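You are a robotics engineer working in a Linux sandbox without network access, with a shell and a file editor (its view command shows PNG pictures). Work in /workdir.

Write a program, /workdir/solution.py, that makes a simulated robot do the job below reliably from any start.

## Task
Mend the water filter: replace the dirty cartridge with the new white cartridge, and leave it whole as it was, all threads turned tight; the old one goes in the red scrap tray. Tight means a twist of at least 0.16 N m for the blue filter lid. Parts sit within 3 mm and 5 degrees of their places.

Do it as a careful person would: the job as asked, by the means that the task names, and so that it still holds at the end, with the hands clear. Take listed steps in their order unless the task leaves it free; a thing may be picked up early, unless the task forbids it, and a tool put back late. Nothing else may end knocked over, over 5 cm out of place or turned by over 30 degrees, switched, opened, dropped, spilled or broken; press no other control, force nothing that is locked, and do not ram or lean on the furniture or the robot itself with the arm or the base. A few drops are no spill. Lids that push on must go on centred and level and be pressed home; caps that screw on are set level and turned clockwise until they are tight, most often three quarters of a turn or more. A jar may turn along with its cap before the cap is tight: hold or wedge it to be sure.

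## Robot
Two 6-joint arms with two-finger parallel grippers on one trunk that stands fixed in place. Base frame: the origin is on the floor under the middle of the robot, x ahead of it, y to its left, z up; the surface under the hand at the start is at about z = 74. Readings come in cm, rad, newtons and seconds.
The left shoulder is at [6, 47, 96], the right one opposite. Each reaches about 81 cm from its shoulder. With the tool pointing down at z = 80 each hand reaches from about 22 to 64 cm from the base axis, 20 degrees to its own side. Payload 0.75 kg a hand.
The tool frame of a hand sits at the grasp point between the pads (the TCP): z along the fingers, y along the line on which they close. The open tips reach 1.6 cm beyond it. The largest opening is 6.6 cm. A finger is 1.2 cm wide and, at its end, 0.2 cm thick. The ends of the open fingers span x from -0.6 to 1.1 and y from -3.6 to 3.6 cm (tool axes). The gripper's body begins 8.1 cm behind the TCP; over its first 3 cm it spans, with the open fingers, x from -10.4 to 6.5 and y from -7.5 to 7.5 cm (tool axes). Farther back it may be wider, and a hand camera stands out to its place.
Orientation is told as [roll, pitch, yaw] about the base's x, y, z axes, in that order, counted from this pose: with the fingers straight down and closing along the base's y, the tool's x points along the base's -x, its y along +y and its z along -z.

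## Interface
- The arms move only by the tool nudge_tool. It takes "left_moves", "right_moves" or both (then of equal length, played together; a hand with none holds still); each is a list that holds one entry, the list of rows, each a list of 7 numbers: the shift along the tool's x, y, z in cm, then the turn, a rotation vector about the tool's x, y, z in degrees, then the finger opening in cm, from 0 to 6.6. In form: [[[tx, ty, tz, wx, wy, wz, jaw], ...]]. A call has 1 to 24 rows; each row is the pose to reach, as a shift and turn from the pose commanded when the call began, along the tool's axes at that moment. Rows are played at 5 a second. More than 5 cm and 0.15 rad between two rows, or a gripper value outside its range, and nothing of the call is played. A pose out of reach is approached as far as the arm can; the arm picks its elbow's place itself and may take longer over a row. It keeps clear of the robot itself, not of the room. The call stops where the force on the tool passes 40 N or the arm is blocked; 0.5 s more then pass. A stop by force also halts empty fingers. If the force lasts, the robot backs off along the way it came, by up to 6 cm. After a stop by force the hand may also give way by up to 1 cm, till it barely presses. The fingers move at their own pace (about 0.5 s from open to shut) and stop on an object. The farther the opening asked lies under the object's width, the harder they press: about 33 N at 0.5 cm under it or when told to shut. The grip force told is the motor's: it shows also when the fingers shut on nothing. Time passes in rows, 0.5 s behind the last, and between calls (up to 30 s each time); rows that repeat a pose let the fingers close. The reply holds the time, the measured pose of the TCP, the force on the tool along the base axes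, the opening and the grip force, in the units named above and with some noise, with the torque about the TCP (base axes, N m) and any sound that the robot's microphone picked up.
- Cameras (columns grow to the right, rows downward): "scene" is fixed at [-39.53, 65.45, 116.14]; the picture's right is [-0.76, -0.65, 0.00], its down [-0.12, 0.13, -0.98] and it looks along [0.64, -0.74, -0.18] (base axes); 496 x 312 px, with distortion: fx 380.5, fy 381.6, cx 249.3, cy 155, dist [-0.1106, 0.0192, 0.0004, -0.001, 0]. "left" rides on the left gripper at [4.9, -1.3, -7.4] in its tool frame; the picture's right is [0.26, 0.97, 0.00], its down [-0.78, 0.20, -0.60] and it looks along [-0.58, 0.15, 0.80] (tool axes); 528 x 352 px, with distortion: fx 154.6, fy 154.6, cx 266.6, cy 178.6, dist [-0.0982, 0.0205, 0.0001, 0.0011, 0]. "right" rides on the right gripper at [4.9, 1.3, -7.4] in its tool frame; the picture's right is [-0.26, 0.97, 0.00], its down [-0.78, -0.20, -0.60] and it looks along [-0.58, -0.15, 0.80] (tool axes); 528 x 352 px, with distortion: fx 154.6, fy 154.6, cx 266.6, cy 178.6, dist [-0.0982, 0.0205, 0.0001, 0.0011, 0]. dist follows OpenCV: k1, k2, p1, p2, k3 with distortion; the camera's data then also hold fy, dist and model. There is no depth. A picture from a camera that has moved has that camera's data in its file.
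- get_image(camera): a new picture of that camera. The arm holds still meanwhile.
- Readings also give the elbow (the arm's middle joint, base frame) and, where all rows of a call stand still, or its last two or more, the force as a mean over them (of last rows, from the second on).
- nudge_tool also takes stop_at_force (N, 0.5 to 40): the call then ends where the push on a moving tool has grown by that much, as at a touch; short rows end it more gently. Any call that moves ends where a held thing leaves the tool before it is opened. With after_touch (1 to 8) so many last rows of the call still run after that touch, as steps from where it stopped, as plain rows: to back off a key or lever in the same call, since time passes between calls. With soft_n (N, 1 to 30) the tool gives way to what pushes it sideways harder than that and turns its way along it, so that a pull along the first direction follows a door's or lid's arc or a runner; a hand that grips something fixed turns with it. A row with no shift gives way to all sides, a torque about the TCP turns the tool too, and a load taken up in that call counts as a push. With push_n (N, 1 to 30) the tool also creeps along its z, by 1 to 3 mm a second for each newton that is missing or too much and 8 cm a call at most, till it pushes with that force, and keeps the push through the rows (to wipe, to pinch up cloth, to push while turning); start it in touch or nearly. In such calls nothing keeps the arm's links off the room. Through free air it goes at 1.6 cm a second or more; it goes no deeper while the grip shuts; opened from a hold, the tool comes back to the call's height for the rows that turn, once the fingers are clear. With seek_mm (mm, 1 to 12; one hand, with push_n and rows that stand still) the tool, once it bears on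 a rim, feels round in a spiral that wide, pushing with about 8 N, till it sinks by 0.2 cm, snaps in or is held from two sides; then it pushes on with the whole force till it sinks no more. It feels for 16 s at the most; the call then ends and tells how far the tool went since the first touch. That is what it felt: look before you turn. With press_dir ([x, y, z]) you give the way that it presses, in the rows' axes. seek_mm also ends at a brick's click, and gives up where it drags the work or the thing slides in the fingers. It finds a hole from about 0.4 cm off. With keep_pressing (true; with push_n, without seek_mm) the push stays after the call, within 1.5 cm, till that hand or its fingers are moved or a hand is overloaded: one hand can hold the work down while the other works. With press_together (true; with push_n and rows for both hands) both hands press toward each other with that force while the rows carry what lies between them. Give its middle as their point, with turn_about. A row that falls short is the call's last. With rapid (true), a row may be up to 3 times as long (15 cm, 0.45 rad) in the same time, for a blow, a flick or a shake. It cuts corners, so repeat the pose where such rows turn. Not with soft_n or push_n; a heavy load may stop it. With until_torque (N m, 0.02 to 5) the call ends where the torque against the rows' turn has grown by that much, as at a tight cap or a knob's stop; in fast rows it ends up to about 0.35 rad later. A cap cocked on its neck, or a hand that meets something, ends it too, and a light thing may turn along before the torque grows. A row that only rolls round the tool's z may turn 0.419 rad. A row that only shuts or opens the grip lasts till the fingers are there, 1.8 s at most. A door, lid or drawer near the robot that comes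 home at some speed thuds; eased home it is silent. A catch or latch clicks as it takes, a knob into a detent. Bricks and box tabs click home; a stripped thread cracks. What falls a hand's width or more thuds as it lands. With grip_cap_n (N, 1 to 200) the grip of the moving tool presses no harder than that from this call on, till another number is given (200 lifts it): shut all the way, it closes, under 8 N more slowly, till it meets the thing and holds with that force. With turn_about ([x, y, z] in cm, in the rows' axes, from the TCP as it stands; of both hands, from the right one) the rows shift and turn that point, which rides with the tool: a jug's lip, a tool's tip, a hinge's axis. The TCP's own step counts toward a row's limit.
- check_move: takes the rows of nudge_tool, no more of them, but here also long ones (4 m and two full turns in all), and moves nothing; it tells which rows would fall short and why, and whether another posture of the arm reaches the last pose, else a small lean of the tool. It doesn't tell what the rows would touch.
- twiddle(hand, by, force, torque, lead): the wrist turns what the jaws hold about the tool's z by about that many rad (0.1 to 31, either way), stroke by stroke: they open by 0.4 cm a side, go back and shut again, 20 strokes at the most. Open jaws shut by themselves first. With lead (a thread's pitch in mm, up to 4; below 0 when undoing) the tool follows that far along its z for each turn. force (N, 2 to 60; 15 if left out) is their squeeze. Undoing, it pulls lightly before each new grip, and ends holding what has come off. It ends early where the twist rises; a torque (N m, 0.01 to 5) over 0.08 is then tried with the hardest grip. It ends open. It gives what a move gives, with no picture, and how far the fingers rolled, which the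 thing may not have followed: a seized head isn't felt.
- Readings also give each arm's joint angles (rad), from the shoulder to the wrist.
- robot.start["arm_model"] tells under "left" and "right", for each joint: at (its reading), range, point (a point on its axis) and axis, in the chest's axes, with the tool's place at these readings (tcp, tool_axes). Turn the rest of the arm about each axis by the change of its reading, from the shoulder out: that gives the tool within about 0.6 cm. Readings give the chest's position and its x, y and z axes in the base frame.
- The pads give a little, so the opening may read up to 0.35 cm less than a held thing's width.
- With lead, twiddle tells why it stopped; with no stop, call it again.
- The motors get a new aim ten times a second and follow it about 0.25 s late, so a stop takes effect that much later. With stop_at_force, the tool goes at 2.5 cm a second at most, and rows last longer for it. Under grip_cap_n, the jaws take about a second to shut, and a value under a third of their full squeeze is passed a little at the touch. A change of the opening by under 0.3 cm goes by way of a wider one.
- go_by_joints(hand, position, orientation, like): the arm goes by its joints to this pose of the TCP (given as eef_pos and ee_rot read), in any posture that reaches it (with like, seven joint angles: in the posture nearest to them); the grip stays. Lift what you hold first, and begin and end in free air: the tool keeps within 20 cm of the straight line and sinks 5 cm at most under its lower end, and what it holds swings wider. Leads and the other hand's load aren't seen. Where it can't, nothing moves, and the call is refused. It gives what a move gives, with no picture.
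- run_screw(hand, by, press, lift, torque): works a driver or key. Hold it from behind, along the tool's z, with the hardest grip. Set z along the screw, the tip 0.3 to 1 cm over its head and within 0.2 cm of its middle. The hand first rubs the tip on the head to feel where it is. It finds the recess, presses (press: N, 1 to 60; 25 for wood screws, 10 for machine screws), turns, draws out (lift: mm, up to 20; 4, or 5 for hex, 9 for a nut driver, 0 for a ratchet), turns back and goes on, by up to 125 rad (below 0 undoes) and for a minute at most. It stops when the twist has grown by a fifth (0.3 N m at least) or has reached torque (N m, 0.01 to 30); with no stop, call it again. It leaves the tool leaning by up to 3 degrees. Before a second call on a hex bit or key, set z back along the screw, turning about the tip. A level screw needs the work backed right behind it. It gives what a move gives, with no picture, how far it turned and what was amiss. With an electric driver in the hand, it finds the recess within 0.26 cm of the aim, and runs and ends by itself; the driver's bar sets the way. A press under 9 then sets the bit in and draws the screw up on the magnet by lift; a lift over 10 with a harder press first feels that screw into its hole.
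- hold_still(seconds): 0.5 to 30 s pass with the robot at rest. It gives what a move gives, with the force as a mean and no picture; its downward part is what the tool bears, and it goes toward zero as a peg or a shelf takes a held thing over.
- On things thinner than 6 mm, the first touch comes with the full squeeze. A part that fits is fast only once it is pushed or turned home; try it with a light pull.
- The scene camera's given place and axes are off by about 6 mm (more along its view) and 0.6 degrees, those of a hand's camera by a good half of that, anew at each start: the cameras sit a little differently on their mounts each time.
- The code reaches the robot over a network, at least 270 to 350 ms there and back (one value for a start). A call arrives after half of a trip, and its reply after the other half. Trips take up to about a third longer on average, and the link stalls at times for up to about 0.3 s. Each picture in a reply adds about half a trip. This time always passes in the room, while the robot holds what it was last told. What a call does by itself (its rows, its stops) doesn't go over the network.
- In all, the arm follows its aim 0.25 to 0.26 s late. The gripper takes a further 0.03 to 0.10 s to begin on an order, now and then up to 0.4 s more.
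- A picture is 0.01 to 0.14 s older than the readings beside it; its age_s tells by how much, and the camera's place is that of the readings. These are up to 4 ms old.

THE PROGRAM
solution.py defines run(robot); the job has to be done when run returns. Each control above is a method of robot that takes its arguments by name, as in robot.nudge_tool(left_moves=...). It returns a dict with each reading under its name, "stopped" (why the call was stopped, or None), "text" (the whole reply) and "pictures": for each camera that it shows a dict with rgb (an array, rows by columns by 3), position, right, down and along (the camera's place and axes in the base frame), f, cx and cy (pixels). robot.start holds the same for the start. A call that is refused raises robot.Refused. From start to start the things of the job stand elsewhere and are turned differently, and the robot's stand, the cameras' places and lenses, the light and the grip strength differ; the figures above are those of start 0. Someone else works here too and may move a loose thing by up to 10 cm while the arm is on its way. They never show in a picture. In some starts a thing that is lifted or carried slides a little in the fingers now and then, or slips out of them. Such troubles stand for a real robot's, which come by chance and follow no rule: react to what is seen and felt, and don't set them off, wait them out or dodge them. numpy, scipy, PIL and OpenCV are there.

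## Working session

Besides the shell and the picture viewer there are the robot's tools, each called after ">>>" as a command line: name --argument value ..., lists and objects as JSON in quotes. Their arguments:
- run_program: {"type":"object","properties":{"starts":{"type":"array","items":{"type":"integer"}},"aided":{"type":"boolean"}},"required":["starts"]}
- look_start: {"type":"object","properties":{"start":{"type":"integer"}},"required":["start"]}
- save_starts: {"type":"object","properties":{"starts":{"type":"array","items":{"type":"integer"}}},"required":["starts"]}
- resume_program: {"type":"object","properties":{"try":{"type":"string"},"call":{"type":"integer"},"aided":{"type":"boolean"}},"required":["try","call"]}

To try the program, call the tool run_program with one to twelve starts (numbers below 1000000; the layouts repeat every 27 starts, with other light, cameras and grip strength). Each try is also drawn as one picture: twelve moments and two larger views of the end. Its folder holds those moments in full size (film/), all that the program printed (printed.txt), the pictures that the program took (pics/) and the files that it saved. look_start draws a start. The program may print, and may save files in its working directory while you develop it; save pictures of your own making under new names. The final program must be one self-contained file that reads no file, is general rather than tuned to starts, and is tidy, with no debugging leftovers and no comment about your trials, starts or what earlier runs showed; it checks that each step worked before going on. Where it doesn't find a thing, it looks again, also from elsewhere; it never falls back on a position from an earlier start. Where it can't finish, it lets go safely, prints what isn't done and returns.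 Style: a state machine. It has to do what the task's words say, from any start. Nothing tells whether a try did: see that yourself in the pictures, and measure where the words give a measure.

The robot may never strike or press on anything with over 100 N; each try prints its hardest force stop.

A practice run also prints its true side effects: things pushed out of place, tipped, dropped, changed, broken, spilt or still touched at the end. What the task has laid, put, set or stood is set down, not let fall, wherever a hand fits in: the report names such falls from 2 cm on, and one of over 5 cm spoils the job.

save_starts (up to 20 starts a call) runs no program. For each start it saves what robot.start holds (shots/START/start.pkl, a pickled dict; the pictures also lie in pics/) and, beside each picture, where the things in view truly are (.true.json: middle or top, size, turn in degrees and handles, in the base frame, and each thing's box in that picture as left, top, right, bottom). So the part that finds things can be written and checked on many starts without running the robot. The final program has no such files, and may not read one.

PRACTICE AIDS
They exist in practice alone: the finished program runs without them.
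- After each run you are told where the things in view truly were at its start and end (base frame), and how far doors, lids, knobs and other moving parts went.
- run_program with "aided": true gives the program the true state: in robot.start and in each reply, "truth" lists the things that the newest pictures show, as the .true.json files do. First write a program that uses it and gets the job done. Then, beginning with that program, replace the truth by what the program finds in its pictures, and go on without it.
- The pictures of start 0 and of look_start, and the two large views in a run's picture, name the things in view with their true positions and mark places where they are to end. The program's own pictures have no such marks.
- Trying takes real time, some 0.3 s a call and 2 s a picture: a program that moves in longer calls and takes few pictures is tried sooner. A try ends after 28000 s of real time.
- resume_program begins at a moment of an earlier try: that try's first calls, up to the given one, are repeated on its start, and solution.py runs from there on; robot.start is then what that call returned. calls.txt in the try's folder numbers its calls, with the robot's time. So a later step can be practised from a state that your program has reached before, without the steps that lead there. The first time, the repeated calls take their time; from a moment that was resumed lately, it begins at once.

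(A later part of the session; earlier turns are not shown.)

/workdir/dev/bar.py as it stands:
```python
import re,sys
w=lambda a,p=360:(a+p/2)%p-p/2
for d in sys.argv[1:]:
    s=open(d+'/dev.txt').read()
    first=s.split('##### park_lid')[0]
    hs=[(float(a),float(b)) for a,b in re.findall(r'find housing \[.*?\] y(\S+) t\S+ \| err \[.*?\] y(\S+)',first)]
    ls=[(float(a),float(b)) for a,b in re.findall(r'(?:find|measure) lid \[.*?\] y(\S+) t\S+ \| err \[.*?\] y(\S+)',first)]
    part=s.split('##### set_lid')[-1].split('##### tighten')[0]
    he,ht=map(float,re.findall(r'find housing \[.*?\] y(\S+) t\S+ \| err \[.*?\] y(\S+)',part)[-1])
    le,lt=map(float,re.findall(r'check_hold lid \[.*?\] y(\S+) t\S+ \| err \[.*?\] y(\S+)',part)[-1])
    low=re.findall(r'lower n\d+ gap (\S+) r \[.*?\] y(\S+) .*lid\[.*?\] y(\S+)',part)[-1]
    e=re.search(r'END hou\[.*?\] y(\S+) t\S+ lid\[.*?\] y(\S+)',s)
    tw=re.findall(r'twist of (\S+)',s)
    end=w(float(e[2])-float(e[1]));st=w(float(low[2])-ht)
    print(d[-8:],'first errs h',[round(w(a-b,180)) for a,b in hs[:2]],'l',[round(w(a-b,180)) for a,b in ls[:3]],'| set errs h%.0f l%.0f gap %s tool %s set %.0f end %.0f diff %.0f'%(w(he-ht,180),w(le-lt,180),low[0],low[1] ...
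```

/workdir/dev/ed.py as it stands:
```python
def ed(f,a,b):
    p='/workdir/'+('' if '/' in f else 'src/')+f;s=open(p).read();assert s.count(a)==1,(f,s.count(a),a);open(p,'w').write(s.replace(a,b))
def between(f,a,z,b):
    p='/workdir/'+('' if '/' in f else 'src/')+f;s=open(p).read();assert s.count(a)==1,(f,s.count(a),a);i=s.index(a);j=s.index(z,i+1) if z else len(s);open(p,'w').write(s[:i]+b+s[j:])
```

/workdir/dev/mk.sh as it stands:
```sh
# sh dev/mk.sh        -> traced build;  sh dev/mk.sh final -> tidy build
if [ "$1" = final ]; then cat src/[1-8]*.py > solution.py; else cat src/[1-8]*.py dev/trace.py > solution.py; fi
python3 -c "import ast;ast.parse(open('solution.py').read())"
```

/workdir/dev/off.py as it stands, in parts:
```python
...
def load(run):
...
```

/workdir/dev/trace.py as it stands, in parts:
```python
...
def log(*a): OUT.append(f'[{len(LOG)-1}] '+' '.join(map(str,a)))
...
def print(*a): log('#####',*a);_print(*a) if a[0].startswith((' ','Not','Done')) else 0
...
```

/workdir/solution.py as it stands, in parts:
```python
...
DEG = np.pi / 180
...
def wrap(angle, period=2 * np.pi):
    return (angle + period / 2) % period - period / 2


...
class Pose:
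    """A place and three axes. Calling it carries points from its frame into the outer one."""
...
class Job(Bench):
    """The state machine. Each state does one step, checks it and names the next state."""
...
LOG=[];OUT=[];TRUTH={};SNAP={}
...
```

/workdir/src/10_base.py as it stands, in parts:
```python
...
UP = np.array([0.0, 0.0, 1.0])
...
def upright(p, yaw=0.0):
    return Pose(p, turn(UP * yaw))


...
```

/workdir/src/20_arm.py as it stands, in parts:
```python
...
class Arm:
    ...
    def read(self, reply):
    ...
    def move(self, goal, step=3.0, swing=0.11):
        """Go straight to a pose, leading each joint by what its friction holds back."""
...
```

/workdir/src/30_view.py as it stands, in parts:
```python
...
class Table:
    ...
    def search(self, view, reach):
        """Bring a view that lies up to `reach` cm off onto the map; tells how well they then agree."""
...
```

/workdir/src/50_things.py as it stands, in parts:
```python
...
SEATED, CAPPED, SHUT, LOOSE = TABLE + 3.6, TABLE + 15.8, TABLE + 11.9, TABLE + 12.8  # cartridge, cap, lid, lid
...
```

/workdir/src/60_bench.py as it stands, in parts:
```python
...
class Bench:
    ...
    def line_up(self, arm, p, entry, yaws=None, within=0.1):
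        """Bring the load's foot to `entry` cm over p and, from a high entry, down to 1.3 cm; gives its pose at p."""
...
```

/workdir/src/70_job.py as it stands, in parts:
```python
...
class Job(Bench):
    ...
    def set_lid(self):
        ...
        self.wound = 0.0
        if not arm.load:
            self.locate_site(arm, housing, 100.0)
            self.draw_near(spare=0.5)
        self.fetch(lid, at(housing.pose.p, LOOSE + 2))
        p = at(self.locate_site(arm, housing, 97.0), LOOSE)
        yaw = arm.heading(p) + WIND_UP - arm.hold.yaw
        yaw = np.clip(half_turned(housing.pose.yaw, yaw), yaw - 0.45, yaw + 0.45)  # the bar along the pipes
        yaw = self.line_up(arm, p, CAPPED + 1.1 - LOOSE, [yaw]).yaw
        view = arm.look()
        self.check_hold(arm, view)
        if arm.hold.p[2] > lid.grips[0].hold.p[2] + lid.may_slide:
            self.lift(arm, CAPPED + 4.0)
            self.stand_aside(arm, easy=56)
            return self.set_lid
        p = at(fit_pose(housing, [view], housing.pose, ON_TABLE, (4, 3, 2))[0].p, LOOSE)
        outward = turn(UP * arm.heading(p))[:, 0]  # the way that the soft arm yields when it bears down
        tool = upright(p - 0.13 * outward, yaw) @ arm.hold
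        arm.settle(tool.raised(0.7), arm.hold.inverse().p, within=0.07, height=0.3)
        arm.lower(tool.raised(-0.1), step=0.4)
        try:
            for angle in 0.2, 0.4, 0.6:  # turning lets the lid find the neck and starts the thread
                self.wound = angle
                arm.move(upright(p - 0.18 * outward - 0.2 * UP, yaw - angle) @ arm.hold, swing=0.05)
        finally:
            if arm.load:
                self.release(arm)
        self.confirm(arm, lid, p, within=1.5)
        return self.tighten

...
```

```bash
cd /workdir && python3 dev/bar.py runs/036_*; d=runs/036_start102; sed -n '/##### insert_new/,/##### refit_cap/p' $d/dev.txt | cut -c1-175; echo; sed -n '/##### set_lid/,/##### tighten/p' $d/dev.txt | cut -c1-175 | tail -9; echo; grep -B7 -A14 "slipped" runs/036_start106/dev.txt | cut -c1-175
```

```text
start102 first errs h [0, 0] l [-1, 0, 1] | set errs h0 l1 gap 0.32 tool 60 set 0 end -15 diff -15 ['0.49']
start103 first errs h [0, 0] l [0, 0, -1] | set errs h0 l-2 gap 0.26 tool 67 set 2 end 0 diff -2 ['0.50']
start106 first errs h [0, 0] l [-1, -1, 0] | set errs h1 l1 gap 0.18 tool 61 set -1 end -2 diff -1 ['0.60']
start109 first errs h [1, 1] l [-1, 1, 1] | set errs h2 l0 gap 0.19 tool 64 set -1 end -2 diff -1 ['0.38']
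[193] ##### insert_new
[197] find new cartridge [45.58  3.56 74.  ] y1 t0.0 | err [ 0.08 -0.04  0.  ] y14.0 t0 [0.84]
[199] lower n1 gap 0.05 r [45.43  3.34 86.44] y52 l27.8 Fz3 Tz0.05 j6.59 
[202] seize n5 r [45.46  3.6  85.64] y51 l28.0 Fz-0 Tz0.00 j3.75 hold [-0.15 -0.2  11.48] new[45.5, 3.7, 80.2] y14.0 t1
[205] check_hold new cartridge [45.74  3.83 76.78] y3 t0.5 | err [-0.01 -0.1  -0.12] y15.0 t1 hold [-0.09 -0.16 11.42] l27.5 [0.82]
[208] check_hold new cartridge [45.1  -9.27 90.19] y-10 t0.7 | err [0.39 0.06 0.19] y0.0 t1 hold [-0.15 -0.2  11.45] l27.7 [0.87]
[208] find housing [ 48.84 -14.69  74.  ] y62 t0.0 | err [ 0.44 -0.09 -0.  ] y-118.0 t0 [0.95]
[210] check_hold new cartridge [ 48.94 -14.77  89.96] y-10 t0.1 | err [ 0.36 -0.07  0.16] y0.0 t0 hold [-0.11 -0.19 11.43] l27.8 [0.86]
[216] lower n3 gap -0.31 r [ 48.69 -14.8   97.22] y37 l27.5 Fz1 Tz-0.02 j3.75 new[48.5, -14.6, 91.8] y0.0 t0
[221] lower n5 gap -0.50 r [ 48.6  -14.8   89.84] y37 l27.2 Fz3 Tz0.02 j3.75 new[48.4, -14.7, 84.4] y0.0 t0
[229] lower n3 gap 1.74 r [ 48.8  -14.8   89.94] y37 l28.4 Fz6 Tz0.01 j3.75 new[48.5, -14.7, 84.5] y0.0 t1
[230] check_hold new cartridge [ 48.78 -14.69  78.58] y-10 t0.4 | err [ 0.25 -0.03  0.38] y0.0 t1 hold [ 0.07 -0.03 11.37] l28.0 [0.65, 0.45, 0.51, 0.48, 0.5, 0.42]
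[230] #####   the new cartridge does not go home
[230] ##### recover
[233] ##### insert_new
[235] check_hold new cartridge [ 49.39 -31.56  89.94] y-11 t1.6 | err [ 0.51 -0.1   0.03] y0.0 t3 hold [-0.16 -0.23 11.46] l27.7 [0.87]
[235] find housing [ 48.69 -14.78  74.  ] y62 t0.0 | err [ 0.29 -0.18 -0.  ] y-118.0 t0 [0.97]
[237] check_hold new cartridge [ 48.97 -15.15  90.1 ] y-12 t1.0 | err [ 0.28 -0.01  0.  ] y-1.0 t2 hold [-0.16 -0.21 11.47] l27.5 [0.85]
[242] lower n3 gap -0.38 r [ 48.5  -15.09  97.18] y37 l27.2 Fz2 Tz-0.01 j3.75 new[48.3, -15.0, 91.7] y0.0 t0
[248] lower n6 gap -0.19 r [ 48.66 -14.99  90.18] y38 l27.9 Fz4 Tz0.01 j3.75 new[48.6, -14.9, 84.8] y0.0 t1
[252] lower n3 gap 0.87 r [ 48.63 -14.79  89.11] y38 l28.5 Fz11 Tz0.02 j3.75 new[48.5, -14.7, 83.7] y0.0 t0
[256] release n4 r [ 48.61 -15.24  93.22] y37 l27.0 Fz-4 Tz0.00 j6.56
[257] measure new cartridge [ 48.81 -14.75  77.66] y-11 t0.4 | err [ 0.36 -0.05  0.06] y0.0 t0 [0.75, 0.64]
[257] ##### refit_cap

[308] find housing [ 48.79 -14.72  74.  ] y62 t0.0 | err [ 0.39 -0.12 -0.  ] y-118.0 t0 [1.01]
[311] check_hold lid [ 48.69 -14.84  92.96] y63 t0.3 | err [ 0.21 -0.14  0.26] y-117.0 t1 hold [-0.15 -0.03  2.46] l15.3 [0.6, 0.41, 0.24, 0.15, 0.17, 0.61]
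[316] lower n4 gap -0.11 r [ 48.74 -14.78  91.65] y60 l15.5 Fz3 Tz0.05 j5.78 lid[48.6, -14.6, 92.8] y-118.0 t1
[317] lower n1 gap -0.21 r [ 48.75 -14.84  90.36] y60 l15.2 Fz4 Tz0.07 j5.78 lid[48.6, -14.6, 91.5] y-118.0 t1
[318] check_hold lid [ 48.83 -14.65  87.87] y63 t0.3 | err [ 0.25 -0.05  0.17] y-118.0 t1 hold [-0.21 -0.01  2.49] l15.4 [0.2, 0.33, 0.51, 0.47, 0.52, 0.41]
[322] lower n1 gap 0.32 r [ 48.6  -14.85  89.51] y60 l15.8 Fz12 Tz0.10 j5.78 lid[48.4, -14.6, 90.6] y-118.0 t0
[329] release n4 r [ 48.31 -14.94  97.47] y25 l15.3 Fz0 Tz-0.03 j6.59
[330] measure lid [ 48.77 -14.69  86.86] y28 t0.2 | err [0.36 0.   0.06] y-152.0 t0 [0.91, 0.81, 0.81]
[330] ##### tighten

[195] measure old cartridge [ 43.77 -31.33  74.27] y-17 t0.2 | err [ 0.16  0.48 -0.13] y-142.0 t0 [0.82, 0.84]
[195] ##### insert_new
[199] find new cartridge [55.69  3.27 74.  ] y1 t0.0 | err [-0.21  0.57 -0.  ] y80.0 t0 [0.79]
[202] lower n1 gap -0.13 r [55.28  3.15 86.21] y45 l37.1 Fz1 Tz-0.02 j6.60 
[206] seize n7 r [55.63  3.13 85.9 ] y45 l37.6 Fz1 Tz-0.01 j3.78 hold [-0.17 -0.18 11.77] new[55.9, 2.7, 80.1] y80.0 t0
[209] check_hold new cartridge [55.7   3.32 76.38] y1 t0.3 | err [-0.03  0.65 -0.12] y80.0 t0 hold [-0.13 -0.23 11.91] l37.3 [0.89]
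[210] TEXT ['stopped in row 5 (right hand): the held thing left the tool; the commanded pose is now the measured one']
[210] #####   the new cartridge slipped out of the hand
[210] ##### recover
[244] find housing [ 47.54 -13.85  74.  ] y59 t0.0 | err [ 0.04  0.55 -0.  ] y-121.0 t0 [0.96]
[244] find cap holder [34.91  2.43 74.  ] y0 t0.0 | err [-0.19  0.33  0.05] y-90.0 t0 [0.82]
[244] find scrap tray [ 43.98 -31.44  74.  ] y91 t0.0 | err [-0.02  0.56  0.  ] y-90.0 t0 [0.76]
[244] find new cartridge [55.69  2.95 74.  ] y-0 t0.0 | err [-0.21  0.55 -0.  ] y97.0 t0 [0.89]
[244] find fallen new cartridge NOT FOUND [0.2, 0.2, 0.2]
[244] ##### insert_new
[247] find new cartridge [55.71  3.05 74.  ] y1 t0.0 | err [-0.19  0.65 -0.  ] y97.0 t0 [0.87]
[250] lower n1 gap -0.37 r [55.39  2.73 85.98] y45 l36.8 Fz3 Tz0.00 j6.60 
[256] seize n9 r [55.52  2.8  85.63] y45 l37.3 Fz0 Tz0.00 j3.78 hold [-0.23 -0.24 11.51] new[55.9, 2.5, 80.2] y97.0 t1
[258] check_hold new cartridge [55.83  3.   75.93] y-0 t0.6 | err [ 0.05  0.76 -0.07] y97.0 t1 hold [-0.33 -0.36 11.62] l37.4 [0.84]
[262] check_hold new cartridge [ 43.81 -11.99  90.31] y-3 t0.9 | err [-0.07  0.64 -0.09] y90.0 t1 hold [-0.33 -0.34 11.62] l37.5 [0.82]
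[262] find housing [ 47.41 -13.98  74.  ] y59 t0.0 | err [-0.09  0.42 -0.  ] y-121.0 t0 [0.89]
[264] check_hold new cartridge [ 47.18 -14.11  90.98] y-3 t1.2 | err [-0.02  0.62 -0.02] y90.0 t1 hold [-0.31 -0.36 11.62] l37.5 [0.79]
```

```bash
cd /workdir && cat > dev/cap2.py <<'E'
import re,sys,pickle,numpy as np
w=lambda a,p=360:(a+p/2)%p-p/2
for d in sys.argv[1:]:
    s=open(d+'/dev.txt').read();part=s.split('##### set_lid')[-1].split('##### tighten')[0]
    a=int(re.findall(r'\[(\d+)\] lower',part)[-1])
    e=re.search(r'END hou\[.*?\] y(\S+) t\S+ lid\[.*?\] y(\S+)',s);end=w(float(e[2])-float(e[1]))
    L=pickle.load(open(d+'/log.pkl','rb'));out=[]
    for i in range(a,a+4):
        T={t['name']:t for t in L[i][2]['truth']};l,h=T['blue filter lid'],T['water filter housing']
        if i==a: st=w(l['yaw']-h['yaw'])
        o=np.subtract(l['centre'],h['centre'])
        out.append('(%.1f %.1f %.1f y%.0f t%s F%.0f T%.2f)'%(o[0],o[1],o[2]-9.2,w(l['yaw']-h['yaw']-st),l['tilt'],L[i][2]['right_ft_force'][2],L[i][2]['right_ft_torque'][2]))
    print(d[5:8],d[-3:],'%3.0f'%w(end-st),*out)
E
python3 dev/cap2.py runs/036_* runs/025_* runs/024_* runs/034_* 2>&1 | cut -c1-200
```

```text
036 102 -15 (0.0 0.1 0.9 y0 t0 F12 T0.10) (0.0 0.1 0.9 y-11 t0 F5 T0.08) (0.0 0.1 0.9 y-23 t0 F12 T0.08) (0.0 0.1 0.9 y-34 t0 F2 T0.03)
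036 103  -1 (0.0 0.0 0.9 y0 t0 F15 T0.05) (0.0 0.0 0.9 y-12 t0 F7 T0.04) (0.0 0.0 0.9 y-23 t0 F14 T0.05) (0.0 0.0 0.9 y-34 t0 F8 T0.03)
036 106  -1 (0.0 0.0 0.9 y0 t0 F8 T-0.08) (0.0 0.0 0.9 y-11 t0 F9 T0.10) (0.1 0.0 0.9 y-24 t0 F11 T0.01) (0.0 0.0 0.9 y-35 t0 F12 T0.02)
036 109  -1 (0.0 0.0 0.9 y0 t0 F12 T0.03) (0.0 0.0 0.9 y-11 t0 F8 T0.05) (0.0 0.0 0.9 y-23 t0 F7 T0.02) (0.0 0.0 0.9 y-34 t0 F7 T0.06)
025 t67  -1 (0.0 0.0 0.9 y0 t0 F16 T0.07) (0.0 0.0 0.9 y-12 t0 F9 T0.07) (0.0 0.0 0.9 y-23 t0 F9 T0.06) (0.0 0.0 0.9 y-34 t0 F8 T0.06)
025 t68 -14 (0.1 0.2 1.2 y0 t2 F9 T0.02) (0.0 0.0 0.9 y-16 t0 F3 T0.01) (0.0 0.0 0.9 y-26 t0 F5 T0.03) (0.0 0.0 0.9 y-38 t0 F6 T0.02)
025 t69   0 (0.0 0.0 0.9 y0 t0 F9 T0.01) (0.0 0.0 0.9 y-10 t0 F14 T0.03) (0.1 0.0 0.9 y-22 t0 F14 T0.01) (0.0 0.0 0.9 y-34 t0 F16 T0.04)
025 t70  -1 (0.0 0.0 0.9 y0 t0 F8 T-0.04) (0.0 0.0 0.9 y-12 t0 F6 T0.10) (0.0 0.0 0.9 y-24 t0 F7 T0.05) (0.0 0.0 0.9 y-35 t0 F6 T0.04)
025 t71  -1 (0.0 0.0 0.9 y0 t0 F14 T0.04) (0.0 0.0 0.9 y-12 t0 F8 T0.07) (0.0 0.0 0.9 y-23 t0 F10 T0.01) (0.0 0.0 0.9 y-35 t0 F6 T0.07)
025 t72  -1 (0.0 0.0 0.9 y0 t0 F8 T0.05) (0.0 0.0 0.9 y-12 t0 F8 T0.05) (0.0 0.0 0.9 y-23 t0 F8 T0.04) (0.0 0.0 0.9 y-35 t0 F8 T0.07)
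025 t73  -1 (0.0 0.0 0.9 y0 t0 F10 T0.09) (0.0 0.1 0.9 y-12 t0 F6 T0.04) (0.0 0.0 0.9 y-23 t0 F9 T0.02) (0.0 0.0 0.9 y-34 t0 F9 T0.08)
025 t74   0 (0.0 0.0 0.9 y0 t0 F7 T0.00) (0.1 0.0 0.9 y-11 t0 F1 T0.05) (0.0 0.0 0.9 y-23 t0 F-0 T0.05) (0.0 0.0 0.9 y-34 t0 F0 T0.06)
024 t58  -1 (0.0 0.0 0.9 y0 t0 F12 T-0.05) (0.0 0.0 0.9 y-11 t0 F4 T0.04) (0.0 0.0 0.9 y-24 t0 F4 T0.05) (0.0 0.0 0.9 y-35 t0 F2 T0.07)
024 t61 -10 (0.0 0.3 1.1 y0 t0 F7 T0.02) (0.1 0.4 1.0 y-11 t3 F5 T0.09) (0.0 0.0 0.9 y-20 t0 F0 T0.02) (0.0 0.0 0.9 y-31 t0 F4 T0.01)
024 t63 -27 (0.2 0.2 1.1 y0 t0 F12 T0.04) (0.4 0.1 1.1 y-11 t0 F2 T0.05) (0.1 0.2 1.1 y-23 t1 F6 T0.05) (0.0 0.0 0.9 y-35 t0 F5 T0.01)
024 t66  -1 (0.0 0.0 0.9 y0 t0 F15 T0.04) (0.0 0.0 0.9 y-11 t0 F8 T0.07) (0.0 0.0 0.9 y-23 t0 F4 T0.01) (0.0 0.0 0.9 y-34 t0 F5 T0.05)
034 t75   0 (0.0 0.0 0.9 y0 t0 F15 T0.07) (0.0 0.0 0.9 y-11 t0 F10 T0.09) (0.0 0.0 0.9 y-22 t0 F13 T0.06) (0.0 0.0 0.9 y-34 t0 F9 T0.02)
034 t77  -2 (0.0 0.0 0.9 y0 t0 F8 T0.02) (0.0 0.0 0.9 y-11 t0 F8 T0.04) (0.0 0.0 0.9 y-23 t0 F9 T0.05) (0.0 0.0 0.9 y-34 t0 F12 T0.03)
034 t83  -2 (0.1 0.0 1.0 y0 t1 F1 T-0.01) (0.0 0.0 0.9 y-10 t0 F2 T0.08) (0.0 0.0 0.9 y-23 t0 F0 T0.02) (0.0 0.0 0.9 y-36 t0 F-6 T0.02)
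034 t84  -4 (0.1 0.4 1.0 y0 t3 F16 T0.02) (0.0 0.0 0.9 y-10 t0 F4 T0.07) (0.0 0.0 0.9 y-22 t0 F3 T-0.01) (0.0 0.0 0.9 y-33 t0 F6 T0.06)
034 t91 151 (0.2 0.0 1.1 y0 t1 F8 T0.05) (0.4 -0.2 1.1 y-12 t0 F10 T0.16) (0.5 0.0 1.1 y-23 t0 F16 T0.19) (0.4 0.1 1.1 y-34 t0 F14 T0.18)
034 t95 -21 (0.3 0.1 1.1 y0 t1 F8 T-0.02) (0.1 0.2 1.0 y-12 t3 F2 T0.04) (0.0 0.0 0.9 y-25 t0 F9 T0.04) (0.0 0.0 0.9 y-37 t0 F3 T0.08)
```

```bash
cd /workdir && python3 - <<'E'
import sys; sys.path.insert(0,'dev')
from ed import *
ed('70_job.py','''        yaw = self.line_up(arm, p, CAPPED + 1.1 - LOOSE, [yaw]).yaw
''','''        yaw = self.line_up(arm, p, CAPPED + 1.1 - LOOSE, [yaw - 0.6]).yaw
''')
ed('70_job.py','''            for angle in 0.2, 0.4, 0.6:  # turning lets the lid find the neck and starts the thread
                self.wound = angle
                arm.move(upright(p - 0.18 * outward - 0.2 * UP, yaw - angle) @ arm.hold, swing=0.05)
''','''            self.wound = 0.6
            for angle in 0.2, 0.4, 0.6, 0.4, 0.2, 0.0:  # backward to find the neck, then forward into the thread
                arm.move(upright(p - 0.18 * outward - 0.2 * UP, yaw + angle) @ arm.hold, swing=0.05)
''')
E
cat dev/res.py; for r in 036_start102 025_start68 034_start91 034_start95 024_start63; do echo $r; grep -E "##### set_lid" runs/$r/dev.txt; ls runs/$r | tr '\n' ' '; done
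```

```text
"python3 dev/res.py run call state [extra.py]: build a solution.py that resumes in that state"
import pickle,sys,os,base64,zlib,numpy as np
run,call,state=sys.argv[1],int(sys.argv[2]),sys.argv[3]
L=pickle.load(open(f'/workdir/runs/{run}/log.pkl','rb'));arms=L[min(call+1,len(L)-1)][3];truth={}
for n,k,o,s in L[:call+1]: truth.update({t['name']:t for t in o.get('truth',[])})
snap=room=None
if os.path.exists(f'/workdir/runs/{run}/snap.pkl'):
    S,room=pickle.load(open(f'/workdir/runs/{run}/snap.pkl','rb'));snap=S[min(call+1,len(L)-1)];room=room.astype(np.float16)
st0=dict(L[0][2]);st0['pictures']={k:{**p,'rgb':p['rgb'][:9,:9]} for k,p in st0['pictures'].items()};st0=base64.b64encode(pickle.dumps(st0))
blob=base64.b64encode(zlib.compress(pickle.dumps((arms,truth,snap,room))))
os.system('cd /workdir && sh dev/mk.sh')
open('/workdir/solution.py','a').write(f'''
import base64,zlib
def resumed(J):
    arms,truth,snap,room=pickle.loads(zlib.decompress(base64.b64decode({blob!r})))
    T={{t.name:t for t in J.things}}
    for k in truth: TRUTH.setdefault(k,truth[k])
    for a in J.arms:
        e,l,h=arms[a.side];a.errors=e;a.load=l and T[l];a.hold=h and Pose(*h);a.width=a.opening;a.jaw=0 if l else OPEN
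        if snap: a.lag,_,a.width=snap[3][a.side]
    for t in J.things:
        if snap: t.pose=snap[0][t.name] and Pose(*snap[0][t.name])
        else:
            u=truth.get(NAMES[t.name]);t.pose=u and upright(at(u['centre'],u['foot_top_z'][0]+(.9 if t is J.cap else 0)),u['yaw']*DEG)
    J.room=np.full(Table.GRID.shape[:2],20.) if room is None else room.astype(float)
    if snap: J.wound,J.drawn=snap[1:3]
    return J.{state}
Job.survey=resumed
def init2(s,r):
    now=r.start;r.start=pickle.loads(base64.b64decode({st0!r}));LOG[0]=('start',{{}},r.start,None);init(s,r)
    for a in s.arms:a.read(now)
Job.__init__=init2
'''+(open(sys.argv[4]).read() if len(sys.argv)>4 else ''))
036_start102
[288] ##### set_lid
calls.txt dev.txt film film.png log.pkl pics printed.txt snap.pkl solution.py 025_start68
[295] ##### set_lid
calls.txt dev.txt film film.png log.pkl pics printed.txt snap.pkl solution.py 034_start91
[387] ##### set_lid
[409] ##### set_lid
calls.txt dev.txt film film.png log.pkl pics printed.txt snap.pkl solution.py 034_start95
[490] ##### set_lid
[530] ##### set_lid
calls.txt dev.txt film film.png log.pkl pics printed.txt snap.pkl solution.py 024_start63
[327] ##### set_lid
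calls.txt dev.txt film film.png log.pkl pics printed.txt snap.pkl solution.py 
```

```bash
cd /workdir && cat > dev/lidloop.py <<'E'

# loop the lid steps, with an aiming error in every other loop
LOOP=[0];_pb=Job.put_back
def put_back(s):
    l,h=TRUTH['blue filter lid'],TRUTH['water filter housing']
    print('  loop %d bar %.0f z %.1f'%(LOOP[0],wrap(l['yaw']-h['yaw'],360),l['centre'][2]))
    LOOP[0]+=1
    return s.unscrew if LOOP[0]<5 else _pb(s)
Job.put_back=put_back
_pl=Job.park_lid
def park_lid(s):
    r=_pl(s)
    return s.set_lid if r==s.park_cap else r
Job.park_lid=park_lid
_fp=fit_pose
def fit_pose(thing,views,guess,spread,reaches,frame=None):
    r=_fp(thing,views,guess,spread,reaches,frame)
    if reaches==(4,3,2) and LOOP[0] in(1,3,4):
        a=np.random.default_rng(len(LOG)).uniform(0,6.28);log('OFFSET',a/DEG)
        return Pose(r[0].p+.2*np.array([np.cos(a),np.sin(a),0]),r[0].rot),r[1]
    return r
class Counter(dict):
    def __getitem__(s,k): return s.get((k,LOOP[0]),0)
    def __setitem__(s,k,v): dict.__setitem__(s,(k,LOOP[0]),v)
E
sh dev/mk.sh && cat dev/lidloop.py >> solution.py
```

```text
(no output)
```

>>> run_program --starts '[102,68,91,63]' --aided true

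```text
start 102: the program ran to its end; ended at 2072 s after 1136 calls; force stops 0; side effects: none; picture: runs/037_start102/film.png
truly, at the start (base frame, cm): water filter housing middle [52.2, -11.5, 80.5], turned -118.0 degrees; white cartridge middle [45.5, 3.6, 80.1], turned 14.0 degrees; blue filter lid middle [52.2, -11.5, 89.7], turned -118.0 degrees; dirty cartridge middle [52.2, -11.5, 83.7], turned -118.0 degrees; scrap tray top [44.0, -32.0, 74.4], turned -90.0 degrees; cap holder middle [35.0, 2.0, 75.1], turned -90.0 degrees; brown pizza box lid flap middle [45.5, 26.2, 74.1], turned to 0.0 degrees (shut 90.0, open 0.0); red scrap tray middle [44.0, -32.0, 75.5], turned -90.0 degrees
truly, at the end (base frame, cm): water filter housing middle [50.9, -12.0, 80.5], turned -91.0 degrees; white cartridge middle [45.5, 3.6, 80.1], turned 14.0 degrees; blue filter lid middle [50.9, -12.0, 89.7], turned -123.0 degrees; dirty cartridge middle [51.0, -12.0, 83.7], turned -91.0 degrees; scrap tray top [44.0, -32.0, 74.4], turned -90.0 degrees; brown pizza box right lid wing middle [34.2, 37.7, 74.1], turned to 0.0 degrees (shut 90.0, open 0.0); red scrap tray middle [44.0, -32.0, 75.5], turned -90.0 degrees; brown pizza box lid middle [45.5, 38.1, 74.1], turned to 0.0 degrees (shut 90.0, open 0.0); brown pizza box back wall middle [45.5, 50.4, 74.1], turned to -0.0 degrees (shut 90.0, open 0.0); brown pizza box lid flap middle [45.5, 26.2, 74.1], turned to 0.0 degrees (shut 90.0, open 0.0); brown pizza box left lid wing middle [56.8, 37.7, 74.1], turned to 0.0 degrees (shut 90.0, open 0.0); brown pizza box middle [45.5, 63.2, 74.1], turned -180.0 degrees
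truly, parts that move: brown pizza box lid flap turns from 90 (shut) to 0 (open) degrees: 0 at the start, 0 to 0 on the way, 0 at the end; brown pizza box right lid wing turns from 90 (shut) to 0 (open) degrees: 0 at the start, 0 to 0 on the way, 0 at the end; brown pizza box lid turns from 90 (shut) to 0 (open) degrees: 0 at the start, 0 to 0 on the way, 0 at the end; brown pizza box left lid wing turns from 90 (shut) to 0 (open) degrees: 0 at the start, 0 to 0 on the way, 0 at the end; brown pizza box left back ear turns from 90 (shut) to 0 (open) degrees: 0 at the start, 0 to 0 on the way, 0 at the end; brown pizza box back wall turns from 90 (shut) to 0 (open) degrees: -0 at the start, -0 to -0 on the way, -0 at the end; brown pizza box right back ear turns from 90 (shut) to 0 (open) degrees: 0 at the start, 0 to 0 on the way, 0 at the end; brown pizza box right side turns from 90 (shut) to 0 (open) degrees: 0 at the start, 0 to 0 on the way, 0 at the end
  the lid bears a twist of 0.38 N m
  loop 0 bar -35 z 89.7
  the lid bears a twist of 0.42 N m
  loop 1 bar -33 z 89.7
  the lid bears a twist of 0.47 N m
  loop 2 bar -19 z 89.7
  the lid bears a twist of 0.37 N m
  loop 3 bar -34 z 89.7
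  the lid bears a twist of 0.37 N m
  loop 4 bar -32 z 89.7

start 68: the program ran to its end; ended at 2092 s after 1080 calls; force stops 0; side effects: none; picture: runs/037_start68/film.png
truly, at the start (base frame, cm): water filter housing middle [52.6, -13.4, 80.5], turned -121.0 degrees; white cartridge middle [57.2, 8.4, 80.1], turned -115.0 degrees; blue filter lid middle [52.6, -13.4, 89.7], turned -121.0 degrees; dirty cartridge middle [52.6, -13.4, 83.7], turned -121.0 degrees; scrap tray top [49.0, -32.0, 74.4], turned -90.0 degrees; cap holder middle [40.0, 2.0, 75.1], turned -90.0 degrees; brown pizza box lid flap middle [50.5, 26.2, 74.1], turned to 0.0 degrees (shut 90.0, open 0.0); red scrap tray middle [49.0, -32.0, 75.5], turned -90.0 degrees; brown pizza box right lid wing middle [39.2, 37.7, 74.1], turned to 0.0 degrees (shut 90.0, open 0.0); brown pizza box lid middle [50.5, 38.1, 74.1], turned to 0.0 degrees (shut 90.0, open 0.0)
truly, at the end (base frame, cm): water filter housing middle [51.6, -13.6, 80.5], turned -26.0 degrees; white cartridge middle [57.2, 8.4, 80.1], turned -115.0 degrees; blue filter lid middle [51.6, -13.6, 89.7], turned 138.0 degrees; dirty cartridge middle [51.6, -13.7, 83.7], turned -30.0 degrees; scrap tray top [49.0, -32.0, 74.4], turned -90.0 degrees; brown pizza box right lid wing middle [39.2, 37.7, 74.1], turned to 0.0 degrees (shut 90.0, open 0.0); brown pizza box right back ear middle [38.2, 50.4, 74.1], turned to 0.0 degrees (shut 90.0, open 0.0); red scrap tray middle [49.0, -32.0, 75.5], turned -90.0 degrees; brown pizza box lid middle [50.5, 38.1, 74.1], turned to 0.0 degrees (shut 90.0, open 0.0); brown pizza box back wall middle [50.5, 50.4, 74.1], turned to -0.0 degrees (shut 90.0, open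 0.0); brown pizza box lid flap middle [50.5, 26.2, 74.1], turned to 0.0 degrees (shut 90.0, open 0.0); brown pizza box right side middle [38.2, 63.2, 74.1], turned to 0.0 degrees (shut 90.0, open 0.0); brown pizza box left lid wing middle [61.8, 37.7, 74.1], turned to 0.0 degrees (shut 90.0, open 0.0); brown pizza box middle [50.5, 63.2, 74.1], turned -180.0 degrees; brown pizza box left back ear middle [62.8, 50.4, 74.1], turned to 0.0 degrees (shut 90.0, open 0.0)
truly, parts that move: brown pizza box lid flap turns from 90 (shut) to 0 (open) degrees: 0 at the start, 0 to 0 on the way, 0 at the end; brown pizza box right lid wing turns from 90 (shut) to 0 (open) degrees: 0 at the start, 0 to 0 on the way, 0 at the end; brown pizza box lid turns from 90 (shut) to 0 (open) degrees: 0 at the start, 0 to 0 on the way, 0 at the end; brown pizza box left lid wing turns from 90 (shut) to 0 (open) degrees: 0 at the start, 0 to 0 on the way, 0 at the end; brown pizza box back wall turns from 90 (shut) to 0 (open) degrees: -0 at the start, -0 to -0 on the way, -0 at the end; brown pizza box right back ear turns from 90 (shut) to 0 (open) degrees: 0 at the start, 0 to 0 on the way, 0 at the end; brown pizza box left back ear turns from 90 (shut) to 0 (open) degrees: 0 at the start, 0 to 0 on the way, 0 at the end; brown pizza box right side turns from 90 (shut) to 0 (open) degrees: 0 at the start, 0 to 0 on the way, 0 at the end
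  the lid bears a twist of 0.48 N m
  loop 0 bar -31 z 89.7
  the lid bears a twist of 0.38 N m
  loop 1 bar -35 z 89.7
  the lid bears a twist of 0.37 N m
  loop 2 bar 150 z 89.7
  the lid bears a twist of 0.52 N m
  loop 3 bar 142 z 89.7
  the lid bears a twist of 0.65 N m
  loop 4 bar 163 z 89.7

start 91: the program ran to its end; ended at 1988 s after 1039 calls; force stops 0; side effects: none; picture: runs/037_start91/film.png
truly, at the start (base frame, cm): water filter housing middle [49.7, -13.3, 80.5], turned -88.0 degrees; white cartridge middle [41.1, 9.0, 80.1], turned -174.0 degrees; blue filter lid middle [49.7, -13.3, 89.7], turned -88.0 degrees; dirty cartridge middle [49.7, -13.3, 83.7], turned -88.0 degrees; scrap tray top [44.0, -32.0, 74.4], turned -90.0 degrees; cap holder middle [35.0, 2.0, 75.1], turned -90.0 degrees; brown pizza box lid flap middle [45.5, 26.2, 74.1], turned to 0.0 degrees (shut 90.0, open 0.0); red scrap tray middle [44.0, -32.0, 75.5], turned -90.0 degrees
truly, at the end (base frame, cm): water filter housing middle [50.1, -14.2, 80.5], turned -41.0 degrees; white cartridge middle [41.1, 9.0, 80.1], turned -174.0 degrees; blue filter lid middle [50.1, -14.2, 89.7], turned -77.0 degrees; dirty cartridge middle [50.1, -14.3, 83.7], turned -42.0 degrees; scrap tray top [44.0, -32.1, 74.4], turned -90.0 degrees; brown pizza box right lid wing middle [34.2, 37.7, 74.1], turned to 0.0 degrees (shut 90.0, open 0.0); red scrap tray middle [44.0, -32.1, 75.5], turned -90.0 degrees; brown pizza box lid middle [45.5, 38.1, 74.1], turned to 0.0 degrees (shut 90.0, open 0.0); brown pizza box right back ear middle [33.2, 50.4, 74.1], turned to 0.0 degrees (shut 90.0, open 0.0); brown pizza box back wall middle [45.5, 50.4, 74.1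], turned to -0.0 degrees (shut 90.0, open 0.0); brown pizza box lid flap middle [45.5, 26.2, 74.1], turned to 0.0 degrees (shut 90.0, open 0.0); brown pizza box left lid wing middle [56.8, 37.7, 74.1], turned to 0.0 degrees (shut 90.0, open 0.0); brown pizza box right side middle [33.2, 63.2, 74.1], turned to 0.0 degrees (shut 90.0, open 0.0); brown pizza box left back ear middle [57.8, 50.4, 74.1], turned to 0.0 degrees (shut 90.0, open 0.0); brown pizza box middle [45.5, 63.2, 74.1], turned -180.0 degrees
truly, parts that move: brown pizza box lid flap turns from 90 (shut) to 0 (open) degrees: 0 at the start, 0 to 0 on the way, 0 at the end; brown pizza box right lid wing turns from 90 (shut) to 0 (open) degrees: 0 at the start, 0 to 0 on the way, 0 at the end; brown pizza box lid turns from 90 (shut) to 0 (open) degrees: 0 at the start, 0 to 0 on the way, 0 at the end; brown pizza box left lid wing turns from 90 (shut) to 0 (open) degrees: 0 at the start, 0 to 0 on the way, 0 at the end; brown pizza box back wall turns from 90 (shut) to 0 (open) degrees: -0 at the start, -0 to -0 on the way, -0 at the end; brown pizza box left back ear turns from 90 (shut) to 0 (open) degrees: 0 at the start, 0 to 0 on the way, 0 at the end; brown pizza box right back ear turns from 90 (shut) to 0 (open) degrees: 0 at the start, 0 to 0 on the way, 0 at the end; brown pizza box right side turns from 90 (shut) to 0 (open) degrees: 0 at the start, 0 to 0 on the way, 0 at the end
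  the lid bears a twist of 0.37 N m
  loop 0 bar -30 z 89.7
  the lid bears a twist of 0.38 N m
  loop 1 bar -19 z 89.7
  the lid bears a twist of 0.37 N m
  loop 2 bar -28 z 89.7
  the lid bears a twist of 0.46 N m
  loop 3 bar -34 z 89.7
  the lid bears a twist of 0.66 N m
  loop 4 bar -36 z 89.7

start 63: the program ran to its end; ended at 1904 s after 1004 calls; force stops 0; side effects: none; picture: runs/037_start63/film.png
truly, at the start (base frame, cm): water filter housing middle [37.7, -18.8, 80.5], turned -72.0 degrees; white cartridge middle [54.2, 13.6, 80.1], turned -83.0 degrees; blue filter lid middle [37.7, -18.8, 89.7], turned -72.0 degrees; dirty cartridge middle [37.7, -18.8, 83.7], turned -72.0 degrees; scrap tray top [44.0, -37.0, 74.4], turned -90.0 degrees; cap holder middle [35.0, -3.0, 75.1], turned -90.0 degrees; red scrap tray middle [44.0, -37.0, 75.5], turned -90.0 degrees; brown pizza box lid flap middle [45.5, 21.2, 74.1], turned to 0.0 degrees (shut 90.0, open 0.0); brown pizza box right lid wing middle [34.2, 32.7, 74.1], turned to 0.0 degrees (shut 90.0, open 0.0)
truly, at the end (base frame, cm): water filter housing middle [37.3, -19.8, 80.5], turned -18.0 degrees; white cartridge middle [54.2, 13.6, 80.1], turned -83.0 degrees; blue filter lid middle [37.3, -19.8, 89.7], turned 135.0 degrees; dirty cartridge middle [37.2, -19.7, 83.7], turned -20.0 degrees; scrap tray top [44.0, -37.0, 74.4], turned -90.0 degrees; brown pizza box right lid wing middle [34.2, 32.7, 74.1], turned to 0.0 degrees (shut 90.0, open 0.0); red scrap tray middle [44.0, -37.0, 75.5], turned -90.0 degrees; brown pizza box right back ear middle [33.2, 45.4, 74.1], turned to 0.0 degrees (shut 90.0, open 0.0); brown pizza box lid middle [45.5, 33.0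, 74.1], turned to 0.0 degrees (shut 90.0, open 0.0); brown pizza box back wall middle [45.5, 45.3, 74.1], turned to -0.0 degrees (shut 90.0, open 0.0); brown pizza box lid flap middle [45.5, 21.2, 74.1], turned to 0.0 degrees (shut 90.0, open 0.0); brown pizza box middle [45.5, 58.2, 74.1], turned 180.0 degrees; brown pizza box left lid wing middle [56.8, 32.7, 74.1], turned to 0.0 degrees (shut 90.0, open 0.0); brown pizza box left back ear middle [57.8, 45.4, 74.1], turned to 0.0 degrees (shut 90.0, open 0.0); brown pizza box left side middle [57.8, 58.2, 74.1], turned to 0.0 degrees (shut 90.0, open 0.0)
truly, parts that move: brown pizza box lid flap turns from 90 (shut) to 0 (open) degrees: 0 at the start, 0 to 0 on the way, 0 at the end; brown pizza box right lid wing turns from 90 (shut) to 0 (open) degrees: 0 at the start, 0 to 0 on the way, 0 at the end; brown pizza box lid turns from 90 (shut) to 0 (open) degrees: 0 at the start, 0 to 0 on the way, 0 at the end; brown pizza box left lid wing turns from 90 (shut) to 0 (open) degrees: 0 at the start, 0 to 0 on the way, 0 at the end; brown pizza box back wall turns from 90 (shut) to 0 (open) degrees: -0 at the start, -0 to -0 on the way, -0 at the end; brown pizza box right back ear turns from 90 (shut) to 0 (open) degrees: 0 at the start, 0 to 0 on the way, 0 at the end; brown pizza box left back ear turns from 90 (shut) to 0 (open) degrees: 0 at the start, 0 to 0 on the way, 0 at the end; brown pizza box left side turns from 90 (shut) to 0 (open) degrees: 0 at the start, 0 to 0 on the way, 0 at the end
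  the lid bears a twist of 0.37 N m
  loop 0 bar -33 z 89.7
  the lid bears a twist of 0.62 N m
  loop 1 bar -29 z 89.7
  the lid bears a twist of 0.51 N m
  loop 2 bar 146 z 89.7
  the lid bears a twist of 0.72 N m
  loop 3 bar 173 z 89.7
  the lid bears a twist of 0.59 N m
  loop 4 bar 153 z 89.7
```

```bash
cd /workdir && cat > dev/cap3.py <<'E'
import re,sys,pickle,numpy as np
w=lambda a,p=360:(a+p/2)%p-p/2
for d in sys.argv[1:]:
    s=open(d+'/dev.txt').read();L=pickle.load(open(d+'/log.pkl','rb'))
    for part in s.split('##### set_lid')[1:]:
        first=part.split('##### tighten')[0];bar=re.findall(r'loop \d bar (\S+)',part)
        if not bar: continue
        a=int(re.findall(r'\[(\d+)\] lower',first)[-1]);out=[]
        for i in range(a,a+7):
            T={t['name']:t for t in L[i][2]['truth']};l,h=T['blue filter lid'],T['water filter housing']
            if i==a: h0=h['yaw']
            out.append('(z%.1f l%.0f h%.0f T%.2f)'%(l['centre'][2]-89.7,w(l['yaw']-h['yaw'],180),w(h['yaw']-h0),L[i][2]['right_ft_torque'][2]))
        print(d[-3:],h0,bar,*[out[k] for k in(0,1,2,3,6)])
E
python3 dev/cap3.py runs/037_start68 runs/037_start91 runs/037_start102
```

```text
t68 -121.0 ['-31'] (z0.9 l-31 h0 T0.03) (z0.9 l-28 h0 T-0.67) (z0.9 l-28 h7 T-1.19) (z0.9 l-28 h18 T-1.21) (z0.9 l-61 h18 T0.05)
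t68 -103.0 ['-35'] (z0.9 l-35 h0 T-0.06) (z0.9 l-33 h0 T-1.07) (z0.9 l-32 h12 T-1.17) (z0.9 l-32 h20 T-0.99) (z0.9 l-67 h21 T0.02)
t68 -83.0 ['150'] (z0.9 l-34 h0 T-0.08) (z0.9 l-32 h3 T-1.02) (z0.9 l-32 h17 T-1.05) (z0.9 l-33 h28 T-1.13) (z0.9 l-66 h28 T0.05)
t68 -55.0 ['142'] (z0.9 l-37 h0 T-0.06) (z0.9 l-35 h0 T-0.88) (z0.9 l-35 h13 T-0.87) (z0.9 l-35 h21 T-1.18) (z0.9 l-67 h21 T0.04)
t68 -34.0 ['163'] (z1.1 l-33 h0 T-0.02) (z1.1 l-22 h0 T-0.09) (z0.9 l-14 h1 T-0.49) (z0.9 l-14 h8 T-1.12) (z0.9 l-45 h8 T0.01)
t91 -87.0 ['-30'] (z0.9 l-32 h0 T-0.01) (z0.9 l-31 h2 T-0.79) (z0.9 l-31 h2 T-0.77) (z0.9 l-31 h9 T-1.12) (z0.9 l-62 h8 T0.02)
t91 -79.0 ['-19'] (z1.0 l-32 h0 T0.10) (z1.0 l-23 h0 T-0.13) (z0.9 l-16 h0 T-0.62) (z0.9 l-16 h5 T-1.20) (z0.9 l-47 h5 T0.02)
t91 -73.0 ['-28'] (z0.9 l-31 h0 T0.02) (z0.9 l-30 h1 T-0.49) (z0.9 l-30 h4 T-1.05) (z0.9 l-29 h15 T-1.04) (z0.9 l-63 h15 T0.00)
t91 -57.0 ['-34'] (z0.9 l-34 h0 T0.05) (z0.9 l-32 h0 T-0.65) (z0.9 l-31 h0 T-0.62) (z0.9 l-32 h1 T-0.86) (z0.9 l-65 h0 T0.05)
t91 -57.0 ['-36'] (z0.9 l-35 h0 T0.04) (z0.9 l-33 h0 T-0.75) (z0.9 l-32 h8 T-1.07) (z0.9 l-32 h17 T-0.90) (z1.0 l-66 h17 T0.00)
102 -117.0 ['-35'] (z0.9 l-35 h0 T0.04) (z0.9 l-33 h0 T-0.35) (z0.9 l-33 h2 T-1.11) (z0.9 l-32 h6 T-0.52) (z0.9 l-67 h5 T0.03)
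102 -108.0 ['-33'] (z0.9 l-31 h0 T-0.05) (z0.9 l-30 h0 T-0.59) (z0.9 l-30 h0 T-0.87) (z0.9 l-30 h1 T-0.87) (z0.9 l-62 h-2 T0.09)
102 -110.0 ['-19'] (z1.2 l-34 h0 T0.01) (z1.1 l-23 h0 T-0.07) (z0.9 l-15 h1 T-0.99) (z0.9 l-15 h7 T-0.98) (z0.9 l-43 h7 T0.04)
102 -105.0 ['-34'] (z0.9 l-33 h0 T0.01) (z0.9 l-30 h0 T-0.90) (z0.9 l-31 h2 T-0.32) (z0.9 l-31 h2 T-1.05) (z0.9 l-61 h1 T-0.01)
102 -104.0 ['-32'] (z0.9 l-34 h0 T0.06) (z0.9 l-31 h0 T-0.89) (z0.9 l-31 h8 T-1.15) (z0.9 l-31 h13 T-0.66) (z1.0 l-67 h13 T-0.01)
```

```bash
cd /workdir && python3 - <<'E'
import sys; sys.path.insert(0,'dev')
from ed import *
ed('70_job.py','''[yaw - 0.6]).yaw''','''[yaw + 0.04]).yaw''')
ed('70_job.py','''            self.wound = 0.6
            for angle in 0.2, 0.4, 0.6, 0.4, 0.2, 0.0:  # backward to find the neck, then forward into the thread
                arm.move(upright(p - 0.18 * outward - 0.2 * UP, yaw + angle) @ arm.hold, swing=0.05)
''','''            for angle in 0.04, 0.09, 0.25, 0.45, 0.65:  # turning lets the lid find the neck and starts the thread
                self.wound = angle
                arm.move(upright(p - 0.18 * outward - 0.2 * UP, yaw - angle) @ arm.hold, swing=0.05)
''')
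E
diff -r src old/src_035 | grep -c '^<'; sh dev/mk.sh && cat dev/lidloop.py >> solution.py
```

```text
18
```

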